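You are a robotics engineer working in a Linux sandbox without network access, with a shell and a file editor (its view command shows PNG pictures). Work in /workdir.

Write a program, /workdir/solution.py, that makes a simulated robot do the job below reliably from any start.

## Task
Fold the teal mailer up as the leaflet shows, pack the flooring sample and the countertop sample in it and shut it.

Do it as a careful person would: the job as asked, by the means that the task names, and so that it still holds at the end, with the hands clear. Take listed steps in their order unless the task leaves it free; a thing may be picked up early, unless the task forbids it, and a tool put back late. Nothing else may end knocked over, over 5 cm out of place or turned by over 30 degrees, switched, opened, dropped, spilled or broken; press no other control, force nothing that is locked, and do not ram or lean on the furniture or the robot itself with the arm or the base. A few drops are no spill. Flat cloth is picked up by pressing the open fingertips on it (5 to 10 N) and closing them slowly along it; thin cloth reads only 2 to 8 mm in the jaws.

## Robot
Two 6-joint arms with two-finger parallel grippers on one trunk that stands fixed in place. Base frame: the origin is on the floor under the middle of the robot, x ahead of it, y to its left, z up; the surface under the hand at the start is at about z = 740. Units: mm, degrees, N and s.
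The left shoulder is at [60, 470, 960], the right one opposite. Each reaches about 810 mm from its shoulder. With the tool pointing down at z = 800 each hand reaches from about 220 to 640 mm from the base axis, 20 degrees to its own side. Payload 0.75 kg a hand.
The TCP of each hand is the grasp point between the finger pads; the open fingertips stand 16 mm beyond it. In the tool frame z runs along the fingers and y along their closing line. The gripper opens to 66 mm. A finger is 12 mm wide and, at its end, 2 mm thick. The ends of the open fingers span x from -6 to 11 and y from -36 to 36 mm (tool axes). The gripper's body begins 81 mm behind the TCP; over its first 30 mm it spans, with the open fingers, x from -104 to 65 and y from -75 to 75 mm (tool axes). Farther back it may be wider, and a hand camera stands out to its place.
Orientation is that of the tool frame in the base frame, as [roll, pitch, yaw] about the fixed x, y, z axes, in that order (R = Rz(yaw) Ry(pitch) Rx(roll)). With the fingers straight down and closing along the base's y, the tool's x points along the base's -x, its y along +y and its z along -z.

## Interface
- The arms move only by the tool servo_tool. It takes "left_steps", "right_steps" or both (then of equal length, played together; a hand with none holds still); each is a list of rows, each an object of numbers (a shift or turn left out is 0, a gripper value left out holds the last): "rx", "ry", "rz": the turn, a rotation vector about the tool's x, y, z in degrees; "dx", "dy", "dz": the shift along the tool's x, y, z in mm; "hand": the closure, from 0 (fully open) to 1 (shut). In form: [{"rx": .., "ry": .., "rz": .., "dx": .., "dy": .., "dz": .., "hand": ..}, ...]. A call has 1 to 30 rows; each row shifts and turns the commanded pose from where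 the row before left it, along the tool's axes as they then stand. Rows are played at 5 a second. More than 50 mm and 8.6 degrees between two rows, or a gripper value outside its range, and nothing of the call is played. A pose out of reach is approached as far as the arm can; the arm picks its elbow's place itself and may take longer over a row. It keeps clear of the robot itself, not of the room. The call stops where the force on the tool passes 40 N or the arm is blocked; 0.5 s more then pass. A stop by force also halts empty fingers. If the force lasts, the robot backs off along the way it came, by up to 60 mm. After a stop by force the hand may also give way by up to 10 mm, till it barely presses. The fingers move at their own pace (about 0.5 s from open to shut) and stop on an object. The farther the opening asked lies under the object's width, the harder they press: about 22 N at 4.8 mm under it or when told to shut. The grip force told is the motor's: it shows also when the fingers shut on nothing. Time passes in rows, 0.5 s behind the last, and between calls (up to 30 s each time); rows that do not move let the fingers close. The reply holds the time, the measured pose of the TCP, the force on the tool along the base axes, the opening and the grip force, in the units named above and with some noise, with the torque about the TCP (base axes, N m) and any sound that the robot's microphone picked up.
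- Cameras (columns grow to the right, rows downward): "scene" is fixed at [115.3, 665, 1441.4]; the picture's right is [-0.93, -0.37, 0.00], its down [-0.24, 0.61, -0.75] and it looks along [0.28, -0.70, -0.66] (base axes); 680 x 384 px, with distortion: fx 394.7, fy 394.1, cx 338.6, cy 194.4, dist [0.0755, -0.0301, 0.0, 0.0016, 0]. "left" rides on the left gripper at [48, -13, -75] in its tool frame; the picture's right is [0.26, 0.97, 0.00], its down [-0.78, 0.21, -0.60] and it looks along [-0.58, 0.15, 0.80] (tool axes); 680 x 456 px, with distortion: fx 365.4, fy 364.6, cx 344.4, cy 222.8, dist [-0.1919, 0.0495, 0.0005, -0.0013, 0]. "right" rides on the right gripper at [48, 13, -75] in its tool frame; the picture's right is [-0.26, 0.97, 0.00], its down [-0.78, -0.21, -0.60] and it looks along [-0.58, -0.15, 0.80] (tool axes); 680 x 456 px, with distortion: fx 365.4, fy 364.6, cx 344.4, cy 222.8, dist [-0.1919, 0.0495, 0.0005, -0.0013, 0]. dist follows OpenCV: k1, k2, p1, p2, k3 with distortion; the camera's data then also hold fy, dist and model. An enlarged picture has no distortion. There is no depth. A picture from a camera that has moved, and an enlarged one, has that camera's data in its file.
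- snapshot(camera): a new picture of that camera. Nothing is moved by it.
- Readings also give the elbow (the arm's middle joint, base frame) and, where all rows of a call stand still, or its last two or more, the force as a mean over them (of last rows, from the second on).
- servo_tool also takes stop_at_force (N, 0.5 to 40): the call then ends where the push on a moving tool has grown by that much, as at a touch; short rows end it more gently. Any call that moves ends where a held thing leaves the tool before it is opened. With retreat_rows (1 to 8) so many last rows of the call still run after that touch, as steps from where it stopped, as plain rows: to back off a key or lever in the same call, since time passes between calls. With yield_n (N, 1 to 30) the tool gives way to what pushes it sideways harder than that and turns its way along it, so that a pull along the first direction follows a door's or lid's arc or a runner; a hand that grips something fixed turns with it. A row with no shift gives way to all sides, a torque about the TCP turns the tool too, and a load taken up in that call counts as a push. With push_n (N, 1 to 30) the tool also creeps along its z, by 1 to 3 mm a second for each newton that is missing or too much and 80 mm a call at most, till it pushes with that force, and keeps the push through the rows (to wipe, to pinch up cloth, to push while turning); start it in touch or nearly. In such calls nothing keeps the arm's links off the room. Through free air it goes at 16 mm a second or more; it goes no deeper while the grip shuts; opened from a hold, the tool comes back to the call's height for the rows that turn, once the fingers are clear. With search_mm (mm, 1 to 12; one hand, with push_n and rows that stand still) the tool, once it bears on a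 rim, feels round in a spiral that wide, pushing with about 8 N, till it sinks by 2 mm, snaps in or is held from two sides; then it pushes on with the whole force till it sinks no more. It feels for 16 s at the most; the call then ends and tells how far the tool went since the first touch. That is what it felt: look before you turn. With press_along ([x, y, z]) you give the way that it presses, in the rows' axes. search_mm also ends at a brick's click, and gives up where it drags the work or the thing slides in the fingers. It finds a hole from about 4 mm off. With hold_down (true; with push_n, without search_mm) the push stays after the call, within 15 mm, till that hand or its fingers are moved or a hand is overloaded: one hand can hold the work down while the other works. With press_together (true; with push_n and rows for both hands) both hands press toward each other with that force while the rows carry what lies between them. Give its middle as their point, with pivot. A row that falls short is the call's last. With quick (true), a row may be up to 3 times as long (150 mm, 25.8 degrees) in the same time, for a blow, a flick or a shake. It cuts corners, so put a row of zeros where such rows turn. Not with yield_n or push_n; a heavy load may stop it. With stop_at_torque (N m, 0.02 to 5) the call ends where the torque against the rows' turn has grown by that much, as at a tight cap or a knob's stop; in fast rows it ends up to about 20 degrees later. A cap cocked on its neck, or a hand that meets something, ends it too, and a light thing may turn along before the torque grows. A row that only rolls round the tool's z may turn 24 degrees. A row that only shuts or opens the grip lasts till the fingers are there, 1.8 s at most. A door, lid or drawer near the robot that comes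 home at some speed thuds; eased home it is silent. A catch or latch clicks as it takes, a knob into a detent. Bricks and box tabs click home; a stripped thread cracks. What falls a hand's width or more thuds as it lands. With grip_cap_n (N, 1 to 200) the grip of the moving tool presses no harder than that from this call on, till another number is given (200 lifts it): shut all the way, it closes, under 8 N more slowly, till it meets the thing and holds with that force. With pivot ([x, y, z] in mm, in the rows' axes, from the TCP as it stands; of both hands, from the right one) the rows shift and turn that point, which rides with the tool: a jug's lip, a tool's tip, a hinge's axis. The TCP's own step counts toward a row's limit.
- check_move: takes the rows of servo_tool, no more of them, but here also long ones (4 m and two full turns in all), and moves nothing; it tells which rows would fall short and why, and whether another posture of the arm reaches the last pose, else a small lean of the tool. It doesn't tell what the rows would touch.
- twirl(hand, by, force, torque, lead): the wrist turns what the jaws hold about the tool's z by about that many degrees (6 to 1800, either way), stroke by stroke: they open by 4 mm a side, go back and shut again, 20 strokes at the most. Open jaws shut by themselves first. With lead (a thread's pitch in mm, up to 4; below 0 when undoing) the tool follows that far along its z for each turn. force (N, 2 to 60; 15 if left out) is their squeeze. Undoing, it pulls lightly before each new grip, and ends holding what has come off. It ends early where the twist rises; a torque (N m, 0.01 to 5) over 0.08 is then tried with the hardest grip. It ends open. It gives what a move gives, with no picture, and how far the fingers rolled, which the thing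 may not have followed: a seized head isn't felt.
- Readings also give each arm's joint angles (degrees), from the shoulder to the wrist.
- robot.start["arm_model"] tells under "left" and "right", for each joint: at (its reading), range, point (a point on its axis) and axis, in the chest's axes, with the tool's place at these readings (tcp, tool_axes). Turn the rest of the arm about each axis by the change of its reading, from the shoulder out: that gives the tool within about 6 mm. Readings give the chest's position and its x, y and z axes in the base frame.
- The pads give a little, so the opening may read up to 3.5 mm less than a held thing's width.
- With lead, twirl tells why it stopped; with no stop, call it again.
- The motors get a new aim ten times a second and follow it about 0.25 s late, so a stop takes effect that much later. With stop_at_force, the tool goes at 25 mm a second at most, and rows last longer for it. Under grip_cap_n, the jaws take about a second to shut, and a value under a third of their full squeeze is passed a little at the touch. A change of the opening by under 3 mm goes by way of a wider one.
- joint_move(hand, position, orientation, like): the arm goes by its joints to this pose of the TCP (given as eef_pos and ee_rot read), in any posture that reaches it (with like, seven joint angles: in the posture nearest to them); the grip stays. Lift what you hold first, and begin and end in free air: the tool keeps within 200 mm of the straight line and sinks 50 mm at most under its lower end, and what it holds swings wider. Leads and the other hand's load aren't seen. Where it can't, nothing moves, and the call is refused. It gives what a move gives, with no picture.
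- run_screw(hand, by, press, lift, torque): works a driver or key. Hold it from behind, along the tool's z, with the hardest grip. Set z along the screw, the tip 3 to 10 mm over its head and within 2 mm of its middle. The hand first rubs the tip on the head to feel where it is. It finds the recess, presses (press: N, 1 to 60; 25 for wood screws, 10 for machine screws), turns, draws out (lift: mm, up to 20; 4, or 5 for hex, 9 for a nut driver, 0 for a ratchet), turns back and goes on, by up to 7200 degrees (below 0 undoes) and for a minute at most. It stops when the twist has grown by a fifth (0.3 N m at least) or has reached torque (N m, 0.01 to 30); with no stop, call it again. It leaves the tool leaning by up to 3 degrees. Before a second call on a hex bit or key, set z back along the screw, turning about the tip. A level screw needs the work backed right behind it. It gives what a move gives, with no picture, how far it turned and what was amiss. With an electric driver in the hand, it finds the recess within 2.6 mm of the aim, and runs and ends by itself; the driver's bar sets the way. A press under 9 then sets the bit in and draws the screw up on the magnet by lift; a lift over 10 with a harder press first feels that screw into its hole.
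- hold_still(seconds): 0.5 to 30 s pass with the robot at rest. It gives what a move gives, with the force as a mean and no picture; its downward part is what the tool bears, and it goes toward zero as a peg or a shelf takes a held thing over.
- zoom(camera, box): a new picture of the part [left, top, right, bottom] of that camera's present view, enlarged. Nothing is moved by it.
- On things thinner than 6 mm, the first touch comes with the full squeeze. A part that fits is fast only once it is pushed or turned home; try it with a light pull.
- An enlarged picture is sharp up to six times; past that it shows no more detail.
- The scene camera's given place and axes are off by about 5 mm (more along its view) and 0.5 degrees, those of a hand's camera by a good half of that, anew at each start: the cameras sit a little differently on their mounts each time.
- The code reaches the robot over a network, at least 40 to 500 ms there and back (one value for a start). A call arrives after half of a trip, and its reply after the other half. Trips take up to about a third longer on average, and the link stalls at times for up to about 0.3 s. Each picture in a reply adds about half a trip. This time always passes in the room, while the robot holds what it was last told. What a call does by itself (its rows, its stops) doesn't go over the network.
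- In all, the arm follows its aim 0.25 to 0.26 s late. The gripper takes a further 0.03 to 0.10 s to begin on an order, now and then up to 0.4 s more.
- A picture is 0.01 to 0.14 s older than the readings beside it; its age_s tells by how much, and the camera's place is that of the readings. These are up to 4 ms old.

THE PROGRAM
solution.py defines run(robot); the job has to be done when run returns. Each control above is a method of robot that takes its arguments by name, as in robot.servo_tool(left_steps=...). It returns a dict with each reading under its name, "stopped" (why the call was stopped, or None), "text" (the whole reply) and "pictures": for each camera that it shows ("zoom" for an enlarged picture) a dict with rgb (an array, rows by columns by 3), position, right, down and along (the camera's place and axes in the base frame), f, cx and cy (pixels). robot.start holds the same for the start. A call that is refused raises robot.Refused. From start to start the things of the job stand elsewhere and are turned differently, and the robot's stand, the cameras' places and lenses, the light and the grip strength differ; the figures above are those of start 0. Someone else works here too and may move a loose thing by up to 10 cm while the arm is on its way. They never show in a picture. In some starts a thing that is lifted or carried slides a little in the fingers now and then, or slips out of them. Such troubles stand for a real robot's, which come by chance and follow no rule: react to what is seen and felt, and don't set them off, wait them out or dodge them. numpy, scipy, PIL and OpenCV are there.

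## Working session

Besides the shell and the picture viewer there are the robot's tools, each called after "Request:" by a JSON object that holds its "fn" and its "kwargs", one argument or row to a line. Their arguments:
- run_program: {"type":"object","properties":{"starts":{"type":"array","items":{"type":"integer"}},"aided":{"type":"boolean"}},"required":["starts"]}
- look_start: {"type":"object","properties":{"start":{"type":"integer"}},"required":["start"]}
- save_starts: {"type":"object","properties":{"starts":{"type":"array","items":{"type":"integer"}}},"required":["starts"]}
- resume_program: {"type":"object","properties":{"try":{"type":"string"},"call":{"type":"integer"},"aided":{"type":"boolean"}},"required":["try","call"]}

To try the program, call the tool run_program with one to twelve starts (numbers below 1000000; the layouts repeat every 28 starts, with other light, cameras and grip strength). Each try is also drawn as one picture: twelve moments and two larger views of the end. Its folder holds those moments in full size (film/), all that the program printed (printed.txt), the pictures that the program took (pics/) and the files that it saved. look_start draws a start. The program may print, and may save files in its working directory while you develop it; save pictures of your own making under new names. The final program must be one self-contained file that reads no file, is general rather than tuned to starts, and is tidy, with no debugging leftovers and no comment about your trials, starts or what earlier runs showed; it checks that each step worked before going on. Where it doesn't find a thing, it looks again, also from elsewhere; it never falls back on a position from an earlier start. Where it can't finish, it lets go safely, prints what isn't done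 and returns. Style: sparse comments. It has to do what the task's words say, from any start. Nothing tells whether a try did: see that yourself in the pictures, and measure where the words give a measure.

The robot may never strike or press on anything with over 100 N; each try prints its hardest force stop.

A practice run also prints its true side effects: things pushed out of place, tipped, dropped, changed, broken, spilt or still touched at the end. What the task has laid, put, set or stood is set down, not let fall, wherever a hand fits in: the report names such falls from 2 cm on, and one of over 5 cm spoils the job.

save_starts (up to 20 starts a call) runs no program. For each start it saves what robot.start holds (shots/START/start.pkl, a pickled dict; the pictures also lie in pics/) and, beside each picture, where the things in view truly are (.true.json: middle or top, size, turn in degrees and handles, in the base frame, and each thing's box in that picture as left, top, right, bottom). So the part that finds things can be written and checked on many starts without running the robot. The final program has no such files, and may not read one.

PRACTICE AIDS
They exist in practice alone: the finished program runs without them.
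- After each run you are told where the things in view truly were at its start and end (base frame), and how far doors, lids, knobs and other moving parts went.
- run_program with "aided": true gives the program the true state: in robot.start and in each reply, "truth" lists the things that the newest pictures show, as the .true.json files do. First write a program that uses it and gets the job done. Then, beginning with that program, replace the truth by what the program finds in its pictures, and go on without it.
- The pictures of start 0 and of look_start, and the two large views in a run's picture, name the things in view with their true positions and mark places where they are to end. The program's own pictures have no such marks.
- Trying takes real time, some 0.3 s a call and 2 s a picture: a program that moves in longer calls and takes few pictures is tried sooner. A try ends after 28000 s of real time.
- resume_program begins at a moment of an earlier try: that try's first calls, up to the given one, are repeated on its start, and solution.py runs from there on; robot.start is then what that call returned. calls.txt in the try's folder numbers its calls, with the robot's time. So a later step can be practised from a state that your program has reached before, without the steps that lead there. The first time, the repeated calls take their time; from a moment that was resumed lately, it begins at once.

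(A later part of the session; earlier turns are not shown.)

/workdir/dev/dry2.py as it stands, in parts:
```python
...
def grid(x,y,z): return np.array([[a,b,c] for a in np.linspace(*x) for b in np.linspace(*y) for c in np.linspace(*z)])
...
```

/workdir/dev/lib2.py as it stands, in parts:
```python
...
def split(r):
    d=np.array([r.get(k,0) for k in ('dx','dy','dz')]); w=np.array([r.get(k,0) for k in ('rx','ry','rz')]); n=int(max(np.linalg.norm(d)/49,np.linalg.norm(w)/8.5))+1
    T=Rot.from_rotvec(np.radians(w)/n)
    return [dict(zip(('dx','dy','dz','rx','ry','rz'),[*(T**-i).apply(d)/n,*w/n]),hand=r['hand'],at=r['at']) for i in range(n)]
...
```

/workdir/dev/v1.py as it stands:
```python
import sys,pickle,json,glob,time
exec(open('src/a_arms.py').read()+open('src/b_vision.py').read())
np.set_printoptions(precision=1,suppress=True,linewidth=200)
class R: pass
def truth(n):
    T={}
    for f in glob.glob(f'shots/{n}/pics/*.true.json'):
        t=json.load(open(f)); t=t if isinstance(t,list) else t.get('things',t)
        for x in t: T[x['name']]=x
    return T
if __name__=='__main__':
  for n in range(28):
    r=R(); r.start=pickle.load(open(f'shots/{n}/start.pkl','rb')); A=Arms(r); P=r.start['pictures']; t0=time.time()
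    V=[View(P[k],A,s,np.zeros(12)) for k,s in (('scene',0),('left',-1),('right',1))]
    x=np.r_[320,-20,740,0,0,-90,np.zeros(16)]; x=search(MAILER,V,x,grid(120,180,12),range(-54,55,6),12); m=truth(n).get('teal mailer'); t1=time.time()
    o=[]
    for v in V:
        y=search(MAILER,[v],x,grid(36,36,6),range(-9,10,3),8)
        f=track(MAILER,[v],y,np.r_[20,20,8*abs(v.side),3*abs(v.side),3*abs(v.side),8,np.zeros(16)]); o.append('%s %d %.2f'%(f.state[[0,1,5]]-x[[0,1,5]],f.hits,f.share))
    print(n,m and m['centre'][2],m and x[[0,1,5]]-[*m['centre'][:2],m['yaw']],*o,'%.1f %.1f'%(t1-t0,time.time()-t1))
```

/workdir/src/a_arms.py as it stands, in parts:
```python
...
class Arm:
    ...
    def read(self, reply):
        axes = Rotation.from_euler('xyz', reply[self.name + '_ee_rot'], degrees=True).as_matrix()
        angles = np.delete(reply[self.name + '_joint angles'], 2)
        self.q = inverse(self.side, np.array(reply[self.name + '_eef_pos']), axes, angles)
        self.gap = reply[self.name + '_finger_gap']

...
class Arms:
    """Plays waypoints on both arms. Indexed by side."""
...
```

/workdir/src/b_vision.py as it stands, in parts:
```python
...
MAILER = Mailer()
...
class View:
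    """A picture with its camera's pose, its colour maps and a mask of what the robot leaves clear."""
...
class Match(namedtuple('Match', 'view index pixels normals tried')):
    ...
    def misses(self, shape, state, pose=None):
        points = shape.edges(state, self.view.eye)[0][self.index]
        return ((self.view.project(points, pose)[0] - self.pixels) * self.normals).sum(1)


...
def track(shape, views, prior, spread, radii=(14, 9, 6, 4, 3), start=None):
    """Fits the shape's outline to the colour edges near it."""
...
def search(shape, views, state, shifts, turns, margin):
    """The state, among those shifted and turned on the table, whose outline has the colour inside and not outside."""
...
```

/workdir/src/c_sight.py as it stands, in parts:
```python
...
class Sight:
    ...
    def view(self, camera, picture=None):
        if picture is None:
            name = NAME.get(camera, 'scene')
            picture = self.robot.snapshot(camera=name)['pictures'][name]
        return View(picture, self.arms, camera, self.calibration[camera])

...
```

Request:
{"fn": "run_program", "kwargs": {
  "starts": [4,19,17,6,9,5,10,26],
  "aided": true
}}

```text
start 4: the program ran to its end; ended at 97 s after 51 calls; force stops 0; side effects: none; picture: runs/077_start4/film.png
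truly, at the start (base frame, mm): teal mailer middle [339.0, 38.0, 741.0], turned -89.0 degrees; flooring sample middle [428.0, -337.0, 748.0], turned 99.0 degrees; teal mailer inside top [343.0, 38.0, 743.0], turned -89.0 degrees; countertop sample middle [332.0, 350.0, 748.0], turned 54.0 degrees; teal mailer left back ear middle [425.0, 155.0, 741.0], turned to 0.0 degrees (shut 90.0, open 0.0); teal mailer left wall top middle [337.0, 200.0, 741.0], turned to 0.0 degrees (shut 90.0, open 0.0); teal mailer left inner wall middle [336.0, 235.0, 741.0], turned to 0.0 degrees (shut 90.0, open 0.0); teal mailer left outer wall middle [337.0, 164.0, 741.0], turned to -0.0 degrees (shut 90.0, open 0.0); teal mailer left lid wing middle [514.0, 147.0, 741.0], turned to 0.0 degrees (shut 90.0, open 0.0); teal mailer right wall top middle [341.0, -124.0, 741.0], turned to 0.0 degrees (shut 90.0, open 0.0); teal mailer back wall middle [428.0, 40.0, 741.0], turned to -0.0 degrees (shut 90.0, open 0.0); teal mailer right outer wall middle [341.0, -88.0, 741.0], turned to -0.0 degrees (shut 90.0, open 0.0); teal mailer right inner wall middle [342.0, -159.0, 741.0], turned to 0.0 degrees (shut 90.0, open 0.0); teal mailer left front ear middle [250.0, 152.0, 741.0], turned to -0.0 degrees (shut 90.0, open 0.0); teal mailer lid middle [515.0, 41.0, 741.0], turned to -0.0 degrees (shut 90.0, open 0.0); teal mailer right front ear middle [253.0, -78.0, 741.0], turned to -0.0 degrees (shut 90.0, open 0.0)
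truly, at the end (base frame, mm): teal mailer middle [339.0, 38.0, 741.0], turned -89.0 degrees; flooring sample middle [428.0, -337.0, 748.0], turned 99.0 degrees; teal mailer inside top [343.0, 38.0, 743.0], turned -89.0 degrees; countertop sample middle [332.0, 350.0, 748.0], turned 54.0 degrees; teal mailer left inner wall middle [336.0, 235.0, 741.0], turned to 0.0 degrees (shut 90.0, open 0.0); teal mailer right inner wall middle [342.0, -159.0, 741.0], turned to 0.0 degrees (shut 90.0, open 0.0); teal mailer left wall top middle [337.0, 200.0, 741.0], turned to 0.0 degrees (shut 90.0, open 0.0); teal mailer right wall top middle [341.0, -124.0, 741.0], turned to 0.0 degrees (shut 90.0, open 0.0); teal mailer left outer wall middle [337.0, 164.0, 741.0], turned to -0.0 degrees (shut 90.0, open 0.0); teal mailer right outer wall middle [341.0, -88.0, 741.0], turned to -0.0 degrees (shut 90.0, open 0.0); teal mailer left back ear middle [425.0, 155.0, 741.0], turned to 0.0 degrees (shut 90.0, open 0.0); teal mailer right back ear middle [428.0, -75.0, 741.0], turned to 0.0 degrees (shut 90.0, open 0.0); teal mailer left front ear middle [250.0, 152.0, 741.0], turned to -0.0 degrees (shut 90.0, open 0.0); teal mailer right front ear middle [253.0, -78.0, 741.0], turned to -0.0 degrees (shut 90.0, open 0.0); teal mailer left lid wing middle [514.0, 147.0, 741.0], turned to 0.0 degrees (shut 90.0, open 0.0); teal mailer right lid wing middle [517.0, -65.0, 741.0], turned to 0.0 degrees (shut 90.0, open 0.0)
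truly, parts that move: teal mailer left back ear turns from 90 (shut) to 0 (open) degrees: 0 at the start, 0 to 0 on the way, 0 at the end; teal mailer left wall top turns from 90 (shut) to 0 (open) degrees: 0 at the start, 0 to 0 on the way, 0 at the end; teal mailer left inner wall turns from 90 (shut) to 0 (open) degrees: 0 at the start, 0 to 0 on the way, 0 at the end; teal mailer left outer wall turns from 90 (shut) to 0 (open) degrees: -0 at the start, -0 to -0 on the way, -0 at the end; teal mailer left lid wing turns from 90 (shut) to 0 (open) degrees: 0 at the start, 0 to 0 on the way, 0 at the end; teal mailer right wall top turns from 90 (shut) to 0 (open) degrees: 0 at the start, 0 to 0 on the way, 0 at the end; teal mailer back wall turns from 90 (shut) to 0 (open) degrees: -0 at the start, -0 to -0 on the way, -0 at the end; teal mailer right outer wall turns from 90 (shut) to 0 (open) degrees: -0 at the start, -0 to -0 on the way, -0 at the end
real 87 calls 51 t 97

start 19: the program ran to its end; ended at 106 s after 51 calls; force stops 0; side effects: none; picture: runs/077_start19/film.png
truly, at the start (base frame, mm): teal mailer middle [255.0, -82.0, 741.0], turned -111.0 degrees; flooring sample middle [454.0, -344.0, 748.0], turned 153.0 degrees; teal mailer inside top [258.0, -84.0, 743.0], turned -111.0 degrees; countertop sample middle [351.0, 316.0, 748.0], turned 77.0 degrees; teal mailer right lid wing middle [381.0, -245.0, 741.0], turned to 0.0 degrees (shut 90.0, open 0.0); teal mailer left inner wall middle [326.0, 102.0, 741.0], turned to 0.0 degrees (shut 90.0, open 0.0); teal mailer left wall top middle [313.0, 69.0, 741.0], turned to 0.0 degrees (shut 90.0, open 0.0); teal mailer left outer wall middle [300.0, 35.0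, 741.0], turned to -0.0 degrees (shut 90.0, open 0.0); teal mailer tuck flap middle [497.0, -176.0, 741.0], turned to -0.0 degrees (shut 90.0, open 0.0); teal mailer left back ear middle [378.0, -7.0, 741.0], turned to 0.0 degrees (shut 90.0, open 0.0); teal mailer left front ear middle [214.0, 57.0, 741.0], turned to -0.0 degrees (shut 90.0, open 0.0); teal mailer lid middle [419.0, -146.0, 741.0], turned to -0.0 degrees (shut 90.0, open 0.0); teal mailer left lid wing middle [457.0, -47.0, 741.0], turned to 0.0 degrees (shut 90.0, open 0.0); teal mailer back wall middle [338.0, -114.0, 741.0], turned to -0.0 degrees (shut 90.0, open 0.0); teal mailer front wall middle [172.0, -50.0, 741.0], turned to 0.0 degrees (shut 90.0, open 0.0); teal mailer right inner wall middle [184.0, -266.0, 741.0], turned to 0.0 degrees (shut 90.0, open 0.0)
truly, at the end (base frame, mm): teal mailer middle [255.0, -82.0, 741.0], turned -111.0 degrees; flooring sample middle [454.0, -344.0, 748.0], turned 153.0 degrees; teal mailer inside top [258.0, -84.0, 743.0], turned -111.0 degrees; countertop sample middle [351.0, 316.0, 748.0], turned 77.0 degrees; teal mailer right lid wing middle [381.0, -245.0, 741.0], turned to 0.0 degrees (shut 90.0, open 0.0); teal mailer left inner wall middle [326.0, 102.0, 741.0], turned to 0.0 degrees (shut 90.0, open 0.0); teal mailer right back ear middle [295.0, -221.0, 741.0], turned to 0.0 degrees (shut 90.0, open 0.0); teal mailer left wall top middle [313.0, 69.0, 741.0], turned to 0.0 degrees (shut 90.0, open 0.0); teal mailer right inner wall middle [184.0, -266.0, 741.0], turned to 0.0 degrees (shut 90.0, open 0.0); teal mailer right wall top middle [196.0, -233.0, 741.0], turned to 0.0 degrees (shut 90.0, open 0.0); teal mailer right outer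 wall middle [209.0, -200.0, 741.0], turned to -0.0 degrees (shut 90.0, open 0.0); teal mailer left outer wall middle [300.0, 35.0, 741.0], turned to -0.0 degrees (shut 90.0, open 0.0); teal mailer left front ear middle [214.0, 57.0, 741.0], turned to -0.0 degrees (shut 90.0, open 0.0); teal mailer lid middle [419.0, -146.0, 741.0], turned to -0.0 degrees (shut 90.0, open 0.0); teal mailer back wall middle [338.0, -114.0, 741.0], turned to -0.0 degrees (shut 90.0, open 0.0); teal mailer left back ear middle [378.0, -7.0, 741.0], turned to 0.0 degrees (shut 90.0, open 0.0)
truly, parts that move: teal mailer right lid wing turns from 90 (shut) to 0 (open) degrees: 0 at the start, 0 to 0 on the way, 0 at the end; teal mailer left inner wall turns from 90 (shut) to 0 (open) degrees: 0 at the start, 0 to 0 on the way, 0 at the end; teal mailer left wall top turns from 90 (shut) to 0 (open) degrees: 0 at the start, 0 to 0 on the way, 0 at the end; teal mailer left outer wall turns from 90 (shut) to 0 (open) degrees: -0 at the start, -0 to -0 on the way, -0 at the end; teal mailer tuck flap turns from 90 (shut) to 0 (open) degrees: -0 at the start, -0 to -0 on the way, -0 at the end; teal mailer left back ear turns from 90 (shut) to 0 (open) degrees: 0 at the start, 0 to 0 on the way, 0 at the end; teal mailer left front ear turns from 90 (shut) to 0 (open) degrees: -0 at the start, -0 to -0 on the way, -0 at the end; teal mailer lid turns from 90 (shut) to 0 (open) degrees: -0 at the start, -0 to -0 on the way, -0 at the end
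real 101 calls 51 t 105

start 17: the program ran to its end; ended at 112 s after 51 calls; force stops 0; side effects: none; picture: runs/077_start17/film.png
truly, at the start (base frame, mm): teal mailer middle [357.0, -156.0, 741.0], turned -59.0 degrees; flooring sample middle [280.0, -412.0, 748.0], turned 41.0 degrees; teal mailer inside top [360.0, -154.0, 743.0], turned -59.0 degrees; countertop sample middle [367.0, 248.0, 748.0], turned -45.0 degrees; teal mailer right front ear middle [341.0, -300.0, 741.0], turned to -0.0 degrees (shut 90.0, open 0.0); teal mailer right wall top middle [441.0, -295.0, 741.0], turned to 0.0 degrees (shut 90.0, open 0.0); teal mailer right outer wall middle [422.0, -264.0, 741.0], turned to -0.0 degrees (shut 90.0, open 0.0); teal mailer right inner wall middle [459.0, -325.0, 741.0], turned to 0.0 degrees (shut 90.0, open 0.0); teal mailer front wall middle [281.0, -202.0, 741.0], turned to 0.0 degrees (shut 90.0, open 0.0); teal mailer right back ear middle [491.0, -209.0, 741.0], turned to 0.0 degrees (shut 90.0, open 0.0); teal mailer left wall top middle [273.0, -18.0, 741.0], turned to 0.0 degrees (shut 90.0, open 0.0); teal mailer left inner wall middle [254.0, 12.0, 741.0], turned to 0.0 degrees (shut 90.0, open 0.0); teal mailer left outer wall middle [291.0, -49.0, 741.0], turned to -0.0 degrees (shut 90.0, open 0.0); teal mailer left back ear middle [372.0, -13.0, 741.0], turned to 0.0 degrees (shut 90.0, open 0.0); teal mailer back wall middle [433.0, -110.0, 741.0], turned to -0.0 degrees (shut 90.0, open 0.0); teal mailer left front ear middle [222.0, -104.0, 741.0], turned to -0.0 degrees (shut 90.0, open 0.0)
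truly, at the end (base frame, mm): teal mailer middle [357.0, -156.0, 741.0], turned -59.0 degrees; flooring sample middle [280.0, -412.0, 748.0], turned 41.0 degrees; teal mailer inside top [360.0, -154.0, 743.0], turned -59.0 degrees; countertop sample middle [367.0, 248.0, 748.0], turned -45.0 degrees; teal mailer right front ear middle [341.0, -300.0, 741.0], turned to -0.0 degrees (shut 90.0, open 0.0); teal mailer right wall top middle [441.0, -295.0, 741.0], turned to 0.0 degrees (shut 90.0, open 0.0); teal mailer right outer wall middle [422.0, -264.0, 741.0], turned to -0.0 degrees (shut 90.0, open 0.0); teal mailer right inner wall middle [459.0, -325.0, 741.0], turned to 0.0 degrees (shut 90.0, open 0.0); teal mailer front wall middle [281.0, -202.0, 741.0], turned to 0.0 degrees (shut 90.0, open 0.0); teal mailer right back ear middle [491.0, -209.0, 741.0], turned to 0.0 degrees (shut 90.0, open 0.0); model steps middle [345.0, 385.0, 748.0], turned -90.0 degrees; model bed middle [260.0, 365.0, 753.0], turned -90.0 degrees; teal mailer left lid wing middle [453.0, 26.0, 741.0], turned to 0.0 degrees (shut 90.0, open 0.0); teal mailer back wall middle [433.0, -110.0, 741.0], turned to -0.0 degrees (shut 90.0, open 0.0); teal mailer left back ear middle [372.0, -13.0, 741.0], turned to 0.0 degrees (shut 90.0, open 0.0); teal mailer left inner wall middle [254.0, 12.0, 741.0], turned to 0.0 degrees (shut 90.0, open 0.0)
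truly, parts that move: teal mailer right front ear turns from 90 (shut) to 0 (open) degrees: -0 at the start, -0 to -0 on the way, -0 at the end; teal mailer right wall top turns from 90 (shut) to 0 (open) degrees: 0 at the start, 0 to 0 on the way, 0 at the end; teal mailer right outer wall turns from 90 (shut) to 0 (open) degrees: -0 at the start, -0 to -0 on the way, -0 at the end; teal mailer right inner wall turns from 90 (shut) to 0 (open) degrees: 0 at the start, 0 to 0 on the way, 0 at the end; teal mailer front wall turns from 90 (shut) to 0 (open) degrees: 0 at the start, 0 to 0 on the way, 0 at the end; teal mailer right back ear turns from 90 (shut) to 0 (open) degrees: 0 at the start, 0 to 0 on the way, 0 at the end; teal mailer left wall top turns from 90 (shut) to 0 (open) degrees: 0 at the start, 0 to 0 on the way, 0 at the end; teal mailer left inner wall turns from 90 (shut) to 0 (open) degrees: 0 at the start, 0 to 0 on the way, 0 at the end
real 91 calls 51 t 110

start 6: the program ran to its end; ended at 104 s after 51 calls; force stops 0; side effects: none; picture: runs/077_start6/film.png
truly, at the start (base frame, mm): teal mailer middle [307.0, 96.0, 741.0], turned -101.0 degrees; flooring sample middle [481.0, -273.0, 748.0], turned -179.0 degrees; teal mailer inside top [311.0, 95.0, 743.0], turned -101.0 degrees; countertop sample middle [512.0, 276.0, 748.0], turned 131.0 degrees; teal mailer right back ear middle [371.0, -34.0, 741.0], turned to 0.0 degrees (shut 90.0, open 0.0); teal mailer right wall top middle [276.0, -63.0, 741.0], turned to 0.0 degrees (shut 90.0, open 0.0); teal mailer right outer wall middle [283.0, -28.0, 741.0], turned to -0.0 degrees (shut 90.0, open 0.0); teal mailer right inner wall middle [269.0, -97.0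, 741.0], turned to 0.0 degrees (shut 90.0, open 0.0); teal mailer right lid wing middle [460.0, -42.0, 741.0], turned to 0.0 degrees (shut 90.0, open 0.0); teal mailer back wall middle [395.0, 79.0, 741.0], turned to -0.0 degrees (shut 90.0, open 0.0); teal mailer left wall top middle [339.0, 255.0, 741.0], turned to 0.0 degrees (shut 90.0, open 0.0); teal mailer left outer wall middle [332.0, 220.0, 741.0], turned to -0.0 degrees (shut 90.0, open 0.0); teal mailer left inner wall middle [345.0, 289.0, 741.0], turned to 0.0 degrees (shut 90.0, open 0.0); teal mailer right front ear middle [199.0, 0.0, 741.0], turned to -0.0 degrees (shut 90.0, open 0.0); teal mailer left back ear middle [415.0, 192.0, 741.0], turned to 0.0 degrees (shut 90.0, open 0.0); teal mailer lid middle [480.0, 62.0, 741.0], turned to -0.0 degrees (shut 90.0, open 0.0)
truly, at the end (base frame, mm): teal mailer middle [307.0, 96.0, 741.0], turned -101.0 degrees; flooring sample middle [481.0, -273.0, 748.0], turned -179.0 degrees; teal mailer inside top [311.0, 95.0, 743.0], turned -101.0 degrees; countertop sample middle [512.0, 276.0, 748.0], turned 131.0 degrees; teal mailer left inner wall middle [345.0, 289.0, 741.0], turned to 0.0 degrees (shut 90.0, open 0.0); teal mailer left wall top middle [339.0, 255.0, 741.0], turned to 0.0 degrees (shut 90.0, open 0.0); teal mailer left outer wall middle [332.0, 220.0, 741.0], turned to -0.0 degrees (shut 90.0, open 0.0); teal mailer left front ear middle [244.0, 226.0, 741.0], turned to -0.0 degrees (shut 90.0, open 0.0); teal mailer right inner wall middle [269.0, -97.0, 741.0], turned to 0.0 degrees (shut 90.0, open 0.0); teal mailer left back ear middle [415.0, 192.0, 741.0], turned to 0.0 degrees (shut 90.0, open 0.0); teal mailer right wall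 top middle [276.0, -63.0, 741.0], turned to 0.0 degrees (shut 90.0, open 0.0); teal mailer right back ear middle [371.0, -34.0, 741.0], turned to 0.0 degrees (shut 90.0, open 0.0); teal mailer right outer wall middle [283.0, -28.0, 741.0], turned to -0.0 degrees (shut 90.0, open 0.0); teal mailer right lid wing middle [460.0, -42.0, 741.0], turned to 0.0 degrees (shut 90.0, open 0.0); teal mailer left lid wing middle [501.0, 165.0, 741.0], turned to 0.0 degrees (shut 90.0, open 0.0); teal mailer front wall middle [220.0, 113.0, 741.0], turned to 0.0 degrees (shut 90.0, open 0.0)
truly, parts that move: teal mailer right back ear turns from 90 (shut) to 0 (open) degrees: 0 at the start, 0 to 0 on the way, 0 at the end; teal mailer right wall top turns from 90 (shut) to 0 (open) degrees: 0 at the start, 0 to 0 on the way, 0 at the end; teal mailer right outer wall turns from 90 (shut) to 0 (open) degrees: -0 at the start, -0 to -0 on the way, -0 at the end; teal mailer right inner wall turns from 90 (shut) to 0 (open) degrees: 0 at the start, 0 to 0 on the way, 0 at the end; teal mailer right lid wing turns from 90 (shut) to 0 (open) degrees: 0 at the start, 0 to 0 on the way, 0 at the end; teal mailer back wall turns from 90 (shut) to 0 (open) degrees: -0 at the start, -0 to -0 on the way, -0 at the end; teal mailer left wall top turns from 90 (shut) to 0 (open) degrees: 0 at the start, 0 to 0 on the way, 0 at the end; teal mailer left outer wall turns from 90 (shut) to 0 (open) degrees: -0 at the start, -0 to -0 on the way, -0 at the end
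real 89 calls 51 t 102

start 9: the program ran to its end; ended at 90 s after 51 calls; force stops 0; side effects: none; picture: runs/077_start9/film.png
truly, at the start (base frame, mm): teal mailer middle [338.0, 37.0, 741.0], turned -122.0 degrees; flooring sample middle [397.0, -308.0, 748.0], turned 5.0 degrees; teal mailer inside top [341.0, 35.0, 743.0], turned -122.0 degrees; countertop sample middle [482.0, 334.0, 748.0], turned 132.0 degrees; teal mailer right back ear middle [352.0, -107.0, 741.0], turned to 0.0 degrees (shut 90.0, open 0.0); teal mailer left outer wall middle [404.0, 144.0, 741.0], turned to -0.0 degrees (shut 90.0, open 0.0); teal mailer left wall top middle [423.0, 175.0, 741.0], turned to 0.0 degrees (shut 90.0, open 0.0); teal mailer left front ear middle [324.0, 181.0, 741.0], turned to -0.0 degrees (shut 90.0, open 0.0); teal mailer left inner wall middle [442.0, 205.0, 741.0], turned to 0.0 degrees (shut 90.0, open 0.0); teal mailer right outer wall middle [271.0, -70.0, 741.0], turned to -0.0 degrees (shut 90.0, open 0.0); teal mailer right wall top middle [253.0, -100.0, 741.0], turned to 0.0 degrees (shut 90.0, open 0.0); teal mailer right lid wing middle [432.0, -146.0, 741.0], turned to 0.0 degrees (shut 90.0, open 0.0); teal mailer back wall middle [414.0, -10.0, 741.0], turned to -0.0 degrees (shut 90.0, open 0.0); teal mailer right inner wall middle [234.0, -130.0, 741.0], turned to 0.0 degrees (shut 90.0, open 0.0); teal mailer left back ear middle [473.0, 89.0, 741.0], turned to 0.0 degrees (shut 90.0, open 0.0); teal mailer front wall middle [262.0, 84.0, 741.0], turned to 0.0 degrees (shut 90.0, open 0.0)
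truly, at the end (base frame, mm): teal mailer middle [338.0, 37.0, 741.0], turned -122.0 degrees; flooring sample middle [397.0, -308.0, 748.0], turned 5.0 degrees; teal mailer inside top [341.0, 35.0, 743.0], turned -122.0 degrees; countertop sample middle [482.0, 334.0, 748.0], turned 132.0 degrees; teal mailer left inner wall middle [442.0, 205.0, 741.0], turned to 0.0 degrees (shut 90.0, open 0.0); teal mailer right lid wing middle [432.0, -146.0, 741.0], turned to 0.0 degrees (shut 90.0, open 0.0); teal mailer left front ear middle [324.0, 181.0, 741.0], turned to -0.0 degrees (shut 90.0, open 0.0); teal mailer left wall top middle [423.0, 175.0, 741.0], turned to 0.0 degrees (shut 90.0, open 0.0); teal mailer right back ear middle [352.0, -107.0, 741.0], turned to 0.0 degrees (shut 90.0, open 0.0); teal mailer left outer wall middle [404.0, 144.0, 741.0], turned to -0.0 degrees (shut 90.0, open 0.0); teal mailer right inner wall middle [234.0, -130.0, 741.0], turned to 0.0 degrees (shut 90.0, open 0.0); teal mailer right wall top middle [253.0, -100.0, 741.0], turned to 0.0 degrees (shut 90.0, open 0.0); teal mailer right outer wall middle [271.0, -70.0, 741.0], turned to -0.0 degrees (shut 90.0, open 0.0); teal mailer lid middle [488.0, -56.0, 741.0], turned to -0.0 degrees (shut 90.0, open 0.0); teal mailer left back ear middle [473.0, 89.0, 741.0], turned to 0.0 degrees (shut 90.0, open 0.0); teal mailer front wall middle [262.0, 84.0, 741.0], turned to 0.0 degrees (shut 90.0, open 0.0)
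truly, parts that move: teal mailer right back ear turns from 90 (shut) to 0 (open) degrees: 0 at the start, 0 to 0 on the way, 0 at the end; teal mailer left outer wall turns from 90 (shut) to 0 (open) degrees: -0 at the start, -0 to -0 on the way, -0 at the end; teal mailer left wall top turns from 90 (shut) to 0 (open) degrees: 0 at the start, 0 to 0 on the way, 0 at the end; teal mailer left front ear turns from 90 (shut) to 0 (open) degrees: -0 at the start, -0 to -0 on the way, -0 at the end; teal mailer left inner wall turns from 90 (shut) to 0 (open) degrees: 0 at the start, 0 to 0 on the way, 0 at the end; teal mailer right outer wall turns from 90 (shut) to 0 (open) degrees: -0 at the start, -0 to -0 on the way, -0 at the end; teal mailer right wall top turns from 90 (shut) to 0 (open) degrees: 0 at the start, 0 to 0 on the way, 0 at the end; teal mailer right lid wing turns from 90 (shut) to 0 (open) degrees: 0 at the start, 0 to 0 on the way, 0 at the end
real 94 calls 51 t 90

start 5: the program ran to its end; ended at 89 s after 51 calls; force stops 0; side effects: none; picture: runs/077_start5/film.png
truly, at the start (base frame, mm): teal mailer middle [279.0, 18.0, 741.0], turned -74.0 degrees; flooring sample middle [258.0, -291.0, 748.0], turned -12.0 degrees; teal mailer inside top [283.0, 19.0, 743.0], turned -74.0 degrees; countertop sample middle [266.0, 419.0, 748.0], turned 51.0 degrees; teal mailer left back ear middle [333.0, 152.0, 741.0], turned to 0.0 degrees (shut 90.0, open 0.0); teal mailer left lid wing middle [421.0, 168.0, 741.0], turned to 0.0 degrees (shut 90.0, open 0.0); teal mailer left outer wall middle [246.0, 139.0, 741.0], turned to -0.0 degrees (shut 90.0, open 0.0); teal mailer left wall top middle [236.0, 174.0,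 741.0], turned to 0.0 degrees (shut 90.0, open 0.0); teal mailer left inner wall middle [227.0, 208.0, 741.0], turned to 0.0 degrees (shut 90.0, open 0.0); teal mailer back wall middle [365.0, 42.0, 741.0], turned to -0.0 degrees (shut 90.0, open 0.0); teal mailer lid middle [449.0, 65.0, 741.0], turned to -0.0 degrees (shut 90.0, open 0.0); teal mailer right outer wall middle [313.0, -103.0, 741.0], turned to -0.0 degrees (shut 90.0, open 0.0); teal mailer right front ear middle [226.0, -116.0, 741.0], turned to -0.0 degrees (shut 90.0, open 0.0); teal mailer front wall middle [194.0, -6.0, 741.0], turned to 0.0 degrees (shut 90.0, open 0.0); teal mailer right wall top middle [323.0, -138.0, 741.0], turned to 0.0 degrees (shut 90.0, open 0.0); teal mailer tuck flap middle [530.0, 88.0, 741.0], turned to -0.0 degrees (shut 90.0, open 0.0)
truly, at the end (base frame, mm): teal mailer middle [279.0, 18.0, 741.0], turned -74.0 degrees; flooring sample middle [258.0, -291.0, 748.0], turned -12.0 degrees; teal mailer inside top [283.0, 19.0, 743.0], turned -74.0 degrees; countertop sample middle [266.0, 419.0, 748.0], turned 51.0 degrees; teal mailer right inner wall middle [332.0, -172.0, 741.0], turned to 0.0 degrees (shut 90.0, open 0.0); teal mailer right wall top middle [323.0, -138.0, 741.0], turned to 0.0 degrees (shut 90.0, open 0.0); teal mailer left back ear middle [333.0, 152.0, 741.0], turned to 0.0 degrees (shut 90.0, open 0.0); teal mailer left inner wall middle [227.0, 208.0, 741.0], turned to 0.0 degrees (shut 90.0, open 0.0); teal mailer left wall top middle [236.0, 174.0, 741.0], turned to 0.0 degrees (shut 90.0, open 0.0); teal mailer right outer wall middle [313.0, -103.0, 741.0], turned to -0.0 degrees (shut 90.0, open 0.0); teal mailer left lid wing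 middle [421.0, 168.0, 741.0], turned to 0.0 degrees (shut 90.0, open 0.0); teal mailer left outer wall middle [246.0, 139.0, 741.0], turned to -0.0 degrees (shut 90.0, open 0.0); teal mailer right front ear middle [226.0, -116.0, 741.0], turned to -0.0 degrees (shut 90.0, open 0.0); teal mailer right back ear middle [395.0, -69.0, 741.0], turned to 0.0 degrees (shut 90.0, open 0.0); teal mailer left front ear middle [164.0, 105.0, 741.0], turned to -0.0 degrees (shut 90.0, open 0.0); teal mailer back wall middle [365.0, 42.0, 741.0], turned to -0.0 degrees (shut 90.0, open 0.0)
truly, parts that move: teal mailer left back ear turns from 90 (shut) to 0 (open) degrees: 0 at the start, 0 to 0 on the way, 0 at the end; teal mailer left lid wing turns from 90 (shut) to 0 (open) degrees: 0 at the start, 0 to 0 on the way, 0 at the end; teal mailer left outer wall turns from 90 (shut) to 0 (open) degrees: -0 at the start, -0 to -0 on the way, -0 at the end; teal mailer left wall top turns from 90 (shut) to 0 (open) degrees: 0 at the start, 0 to 0 on the way, 0 at the end; teal mailer left inner wall turns from 90 (shut) to 0 (open) degrees: 0 at the start, 0 to 0 on the way, 0 at the end; teal mailer back wall turns from 90 (shut) to 0 (open) degrees: -0 at the start, -0 to -0 on the way, -0 at the end; teal mailer lid turns from 90 (shut) to 0 (open) degrees: -0 at the start, -0 to -0 on the way, -0 at the end; teal mailer right outer wall turns from 90 (shut) to 0 (open) degrees: -0 at the start, -0 to -0 on the way, -0 at the end
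real 94 calls 51 t 89

start 10: the program ran to its end; ended at 88 s after 51 calls; force stops 0; side effects: none; picture: runs/077_start10/film.png
truly, at the start (base frame, mm): teal mailer middle [366.0, -87.0, 741.0], turned -110.0 degrees; flooring sample middle [309.0, -405.0, 748.0], turned 111.0 degrees; teal mailer inside top [370.0, -89.0, 743.0], turned -110.0 degrees; countertop sample middle [348.0, 295.0, 748.0], turned 149.0 degrees; teal mailer left front ear middle [322.0, 50.0, 741.0], turned to -0.0 degrees (shut 90.0, open 0.0); teal mailer left wall top middle [420.0, 65.0, 741.0], turned to 0.0 degrees (shut 90.0, open 0.0); teal mailer left outer wall middle [408.0, 31.0, 741.0], turned to -0.0 degrees (shut 90.0, open 0.0); teal mailer left inner wall middle [432.0, 98.0, 741.0], turned to 0.0 degrees (shut 90.0, open 0.0); teal mailer front wall middle [283.0, -58.0, 741.0], turned to 0.0 degrees (shut 90.0, open 0.0); teal mailer left back ear middle [487.0, -8.0, 741.0], turned to 0.0 degrees (shut 90.0, open 0.0); teal mailer back wall middle [450.0, -117.0, 741.0], turned to -0.0 degrees (shut 90.0, open 0.0); teal mailer right back ear middle [410.0, -225.0, 741.0], turned to 0.0 degrees (shut 90.0, open 0.0); teal mailer right inner wall middle [300.0, -273.0, 741.0], turned to 0.0 degrees (shut 90.0, open 0.0); teal mailer right wall top middle [312.0, -240.0, 741.0], turned to 0.0 degrees (shut 90.0, open 0.0); teal mailer left lid wing middle [568.0, -47.0, 741.0], turned to 0.0 degrees (shut 90.0, open 0.0); teal mailer right lid wing middle [497.0, -246.0, 741.0], turned to 0.0 degrees (shut 90.0, open 0.0)
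truly, at the end (base frame, mm): teal mailer middle [366.0, -87.0, 741.0], turned -110.0 degrees; flooring sample middle [309.0, -405.0, 748.0], turned 111.0 degrees; teal mailer inside top [370.0, -89.0, 743.0], turned -110.0 degrees; countertop sample middle [348.0, 295.0, 748.0], turned 149.0 degrees; teal mailer right inner wall middle [300.0, -273.0, 741.0], turned to 0.0 degrees (shut 90.0, open 0.0); teal mailer right back ear middle [410.0, -225.0, 741.0], turned to 0.0 degrees (shut 90.0, open 0.0); teal mailer right wall top middle [312.0, -240.0, 741.0], turned to 0.0 degrees (shut 90.0, open 0.0); teal mailer left inner wall middle [432.0, 98.0, 741.0], turned to 0.0 degrees (shut 90.0, open 0.0); teal mailer right outer wall middle [324.0, -206.0, 741.0], turned to -0.0 degrees (shut 90.0, open 0.0); teal mailer right lid wing middle [497.0, -246.0, 741.0], turned to 0.0 degrees (shut 90.0, open 0.0); teal mailer left wall top middle [420.0, 65.0, 741.0], turned to 0.0 degrees (shut 90.0, open 0.0); teal mailer left front ear middle [322.0, 50.0, 741.0], turned to -0.0 degrees (shut 90.0, open 0.0); teal mailer left outer wall middle [408.0, 31.0, 741.0], turned to -0.0 degrees (shut 90.0, open 0.0); teal mailer right front ear middle [245.0, -167.0, 741.0], turned to -0.0 degrees (shut 90.0, open 0.0); teal mailer back wall middle [450.0, -117.0, 741.0], turned to -0.0 degrees (shut 90.0, open 0.0); model bed middle [310.0, 415.0, 753.0], turned -90.0 degrees
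truly, parts that move: teal mailer left front ear turns from 90 (shut) to 0 (open) degrees: -0 at the start, -0 to -0 on the way, -0 at the end; teal mailer left wall top turns from 90 (shut) to 0 (open) degrees: 0 at the start, 0 to 0 on the way, 0 at the end; teal mailer left outer wall turns from 90 (shut) to 0 (open) degrees: -0 at the start, -0 to -0 on the way, -0 at the end; teal mailer left inner wall turns from 90 (shut) to 0 (open) degrees: 0 at the start, 0 to 0 on the way, 0 at the end; teal mailer front wall turns from 90 (shut) to 0 (open) degrees: 0 at the start, 0 to 0 on the way, 0 at the end; teal mailer left back ear turns from 90 (shut) to 0 (open) degrees: 0 at the start, 0 to 0 on the way, 0 at the end; teal mailer back wall turns from 90 (shut) to 0 (open) degrees: -0 at the start, -0 to -0 on the way, -0 at the end; teal mailer right back ear turns from 90 (shut) to 0 (open) degrees: 0 at the start, 0 to 0 on the way, 0 at the end
real 81 calls 51 t 87

start 26: the program ran to its end; ended at 99 s after 51 calls; force stops 0; side effects: none; picture: runs/077_start26/film.png
truly, at the start (base frame, mm): teal mailer middle [352.0, -38.0, 741.0], turned -112.0 degrees; flooring sample middle [400.0, -388.0, 748.0], turned 14.0 degrees; teal mailer inside top [356.0, -39.0, 743.0], turned -112.0 degrees; countertop sample middle [499.0, 331.0, 748.0], turned -177.0 degrees; teal mailer left front ear middle [314.0, 102.0, 741.0], turned to -0.0 degrees (shut 90.0, open 0.0); teal mailer left outer wall middle [400.0, 79.0, 741.0], turned to -0.0 degrees (shut 90.0, open 0.0); teal mailer left wall top middle [413.0, 112.0, 741.0], turned to 0.0 degrees (shut 90.0, open 0.0); teal mailer left inner wall middle [427.0, 145.0, 741.0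], turned to 0.0 degrees (shut 90.0, open 0.0); teal mailer front wall middle [270.0, -4.0, 741.0], turned to 0.0 degrees (shut 90.0, open 0.0); teal mailer left back ear middle [477.0, 36.0, 741.0], turned to 0.0 degrees (shut 90.0, open 0.0); teal mailer back wall middle [435.0, -72.0, 741.0], turned to -0.0 degrees (shut 90.0, open 0.0); teal mailer right outer wall middle [304.0, -154.0, 741.0], turned to -0.0 degrees (shut 90.0, open 0.0); teal mailer right wall top middle [291.0, -188.0, 741.0], turned to 0.0 degrees (shut 90.0, open 0.0); teal mailer right inner wall middle [278.0, -220.0, 741.0], turned to 0.0 degrees (shut 90.0, open 0.0); teal mailer right back ear middle [390.0, -177.0, 741.0], turned to 0.0 degrees (shut 90.0, open 0.0); teal mailer left lid wing middle [556.0, -6.0, 741.0], turned to 0.0 degrees (shut 90.0, open 0.0)
truly, at the end (base frame, mm): teal mailer middle [352.0, -38.0, 741.0], turned -112.0 degrees; flooring sample middle [400.0, -388.0, 748.0], turned 14.0 degrees; teal mailer inside top [356.0, -39.0, 743.0], turned -112.0 degrees; countertop sample middle [499.0, 331.0, 748.0], turned -177.0 degrees; teal mailer left inner wall middle [427.0, 145.0, 741.0], turned to 0.0 degrees (shut 90.0, open 0.0); teal mailer left wall top middle [413.0, 112.0, 741.0], turned to 0.0 degrees (shut 90.0, open 0.0); teal mailer left front ear middle [314.0, 102.0, 741.0], turned to -0.0 degrees (shut 90.0, open 0.0); teal mailer right back ear middle [390.0, -177.0, 741.0], turned to 0.0 degrees (shut 90.0, open 0.0); teal mailer right inner wall middle [278.0, -220.0, 741.0], turned to 0.0 degrees (shut 90.0, open 0.0); teal mailer left outer wall middle [400.0, 79.0, 741.0], turned to -0.0 degrees (shut 90.0, open 0.0); teal mailer right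 lid wing middle [476.0, -203.0, 741.0], turned to 0.0 degrees (shut 90.0, open 0.0); teal mailer right wall top middle [291.0, -188.0, 741.0], turned to 0.0 degrees (shut 90.0, open 0.0); teal mailer right outer wall middle [304.0, -154.0, 741.0], turned to -0.0 degrees (shut 90.0, open 0.0); teal mailer left back ear middle [477.0, 36.0, 741.0], turned to 0.0 degrees (shut 90.0, open 0.0); teal mailer back wall middle [435.0, -72.0, 741.0], turned to -0.0 degrees (shut 90.0, open 0.0); teal mailer front wall middle [270.0, -4.0, 741.0], turned to 0.0 degrees (shut 90.0, open 0.0)
truly, parts that move: teal mailer left front ear turns from 90 (shut) to 0 (open) degrees: -0 at the start, -0 to -0 on the way, -0 at the end; teal mailer left outer wall turns from 90 (shut) to 0 (open) degrees: -0 at the start, -0 to -0 on the way, -0 at the end; teal mailer left wall top turns from 90 (shut) to 0 (open) degrees: 0 at the start, 0 to 0 on the way, 0 at the end; teal mailer left inner wall turns from 90 (shut) to 0 (open) degrees: 0 at the start, 0 to 0 on the way, 0 at the end; teal mailer front wall turns from 90 (shut) to 0 (open) degrees: 0 at the start, 0 to 0 on the way, 0 at the end; teal mailer left back ear turns from 90 (shut) to 0 (open) degrees: 0 at the start, 0 to 0 on the way, 0 at the end; teal mailer back wall turns from 90 (shut) to 0 (open) degrees: -0 at the start, -0 to -0 on the way, -0 at the end; teal mailer right outer wall turns from 90 (shut) to 0 (open) degrees: -0 at the start, -0 to -0 on the way, -0 at the end
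real 98 calls 51 t 98
```

```bash
cd /workdir
cat > dev/v3.py <<'E'
exec(open('dev/v1.py').read().split("if __name__")[0])
def load(d):
    L=pickle.load(open(d+'/log.pkl','rb')); r=R(); r.start=pickle.load(open('shots/4/start.pkl','rb')); A=Arms(r); return A,[l for l in L if l[0]=='pic']
def mkview(A,l,cal=None):
    _,n,cam,p,Q,state,C,T=l; C=cal or C; p=dict(p); p['rgb']=cv2.imdecode(p['rgb'],1); s={'scene':0,'left':-1,'right':1}[cam]
    for h in Q: A[h].q,A[h].gap=Q[h][:2]; A[h].offsets=C[h][6:12]
    v=View(p,A,s,C[s]); v.rgb=p['rgb']; v.slack=Q[s][2] if s else None; v.T=T; v.n=n; return v
if __name__=='__main__':
  out={}
  for d in sorted(glob.glob('runs/077_*')):
    A,L=load(d); x=L[0][5]; M=[]
    for l in L:
        v=mkview(A,l); y=search(MAILER,[v],x,grid(48,48,6),range(-12,13,3),8); k=abs(v.side)
        f=track(MAILER,[v],y,np.r_[20,20,8*k,3*k,3*k,8,np.zeros(16)]); m=f.matches[0]; m.view.maps=m.view.clear=m.view.rgb=None
        M.append((dict(vars(v)),m[1:],f.state,f.hits,f.share,np.median(np.abs(m.misses(MAILER,f.state))) if f.hits else 0))
    print(d[5:],' '.join('%d/%.2f/%.1f'%m[3:] for m in M[:14])); out[d]=M
  pickle.dump(out,open('dev/D77.pkl','wb'))
E
python3 dev/v3.py | cut -c1-200
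```

```text
077_start10 175/0.90/0.7 155/0.98/0.5 133/0.99/0.2 58/0.94/0.3 94/0.99/0.2 77/0.96/0.2 72/0.99/0.2 50/0.67/0.6 105/0.98/0.4 66/0.99/0.2 58/0.78/0.3 76/0.88/0.5 90/0.96/0.3 161/0.98/0.3
077_start17 190/0.83/1.1 103/0.98/0.2 134/0.97/0.4 40/1.00/0.2 87/0.98/0.3 69/0.99/0.2 56/0.78/0.2 75/0.96/0.3 90/1.00/0.2 79/0.96/0.3 47/0.94/0.2 81/0.95/0.3 116/0.97/0.3 125/0.98/0.2
077_start19 105/0.97/0.7 145/0.90/0.6 142/0.95/0.5 43/0.84/0.4 85/0.97/0.2 52/0.96/0.2 66/1.00/0.3 53/0.70/0.3 80/0.93/0.3 94/0.97/0.3 73/0.74/0.2 73/0.88/0.3 61/0.62/0.7 141/0.90/0.6
077_start26 155/0.96/0.5 164/0.99/0.4 124/0.98/0.2 73/0.97/0.3 102/0.98/0.2 87/0.98/0.2 58/0.97/0.2 80/0.74/0.3 82/0.71/0.5 80/0.98/0.2 66/0.88/0.2 74/0.93/0.4 94/0.96/0.4 137/0.97/0.3
077_start4 164/0.95/0.8 125/0.98/0.3 132/0.99/0.3 65/0.89/0.2 119/0.98/0.2 68/1.00/0.2 70/0.97/0.3 116/0.98/0.2 107/0.97/0.3 98/0.97/0.2 38/0.88/0.2 80/0.87/0.2 92/0.94/0.3 148/0.97/0.3
077_start5 141/0.96/0.4 100/0.80/0.2 142/0.94/0.3 46/0.94/0.5 101/0.97/0.3 38/1.00/0.2 65/0.93/0.3 75/0.99/0.2 94/0.99/0.2 91/0.98/0.3 40/0.67/0.8 37/0.52/0.5 102/0.95/0.4 142/0.99/0.3
077_start6 129/0.99/0.4 129/0.98/0.4 117/0.98/0.2 93/0.99/0.2 105/0.98/0.3 65/1.00/0.2 62/0.98/0.2 112/0.98/0.2 135/0.98/0.4 114/0.97/0.3 47/0.98/0.2 75/0.94/0.3 107/0.91/0.3 143/0.98/0.4
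077_start9 165/0.89/0.6 170/0.96/0.5 65/0.52/0.4 57/0.79/0.4 88/0.97/0.3 62/1.00/0.2 58/1.00/0.2 76/0.97/0.4 118/0.98/0.4 77/0.97/0.5 84/0.91/0.6 88/0.95/0.3 113/0.95/0.4 129/0.99/0.5
```

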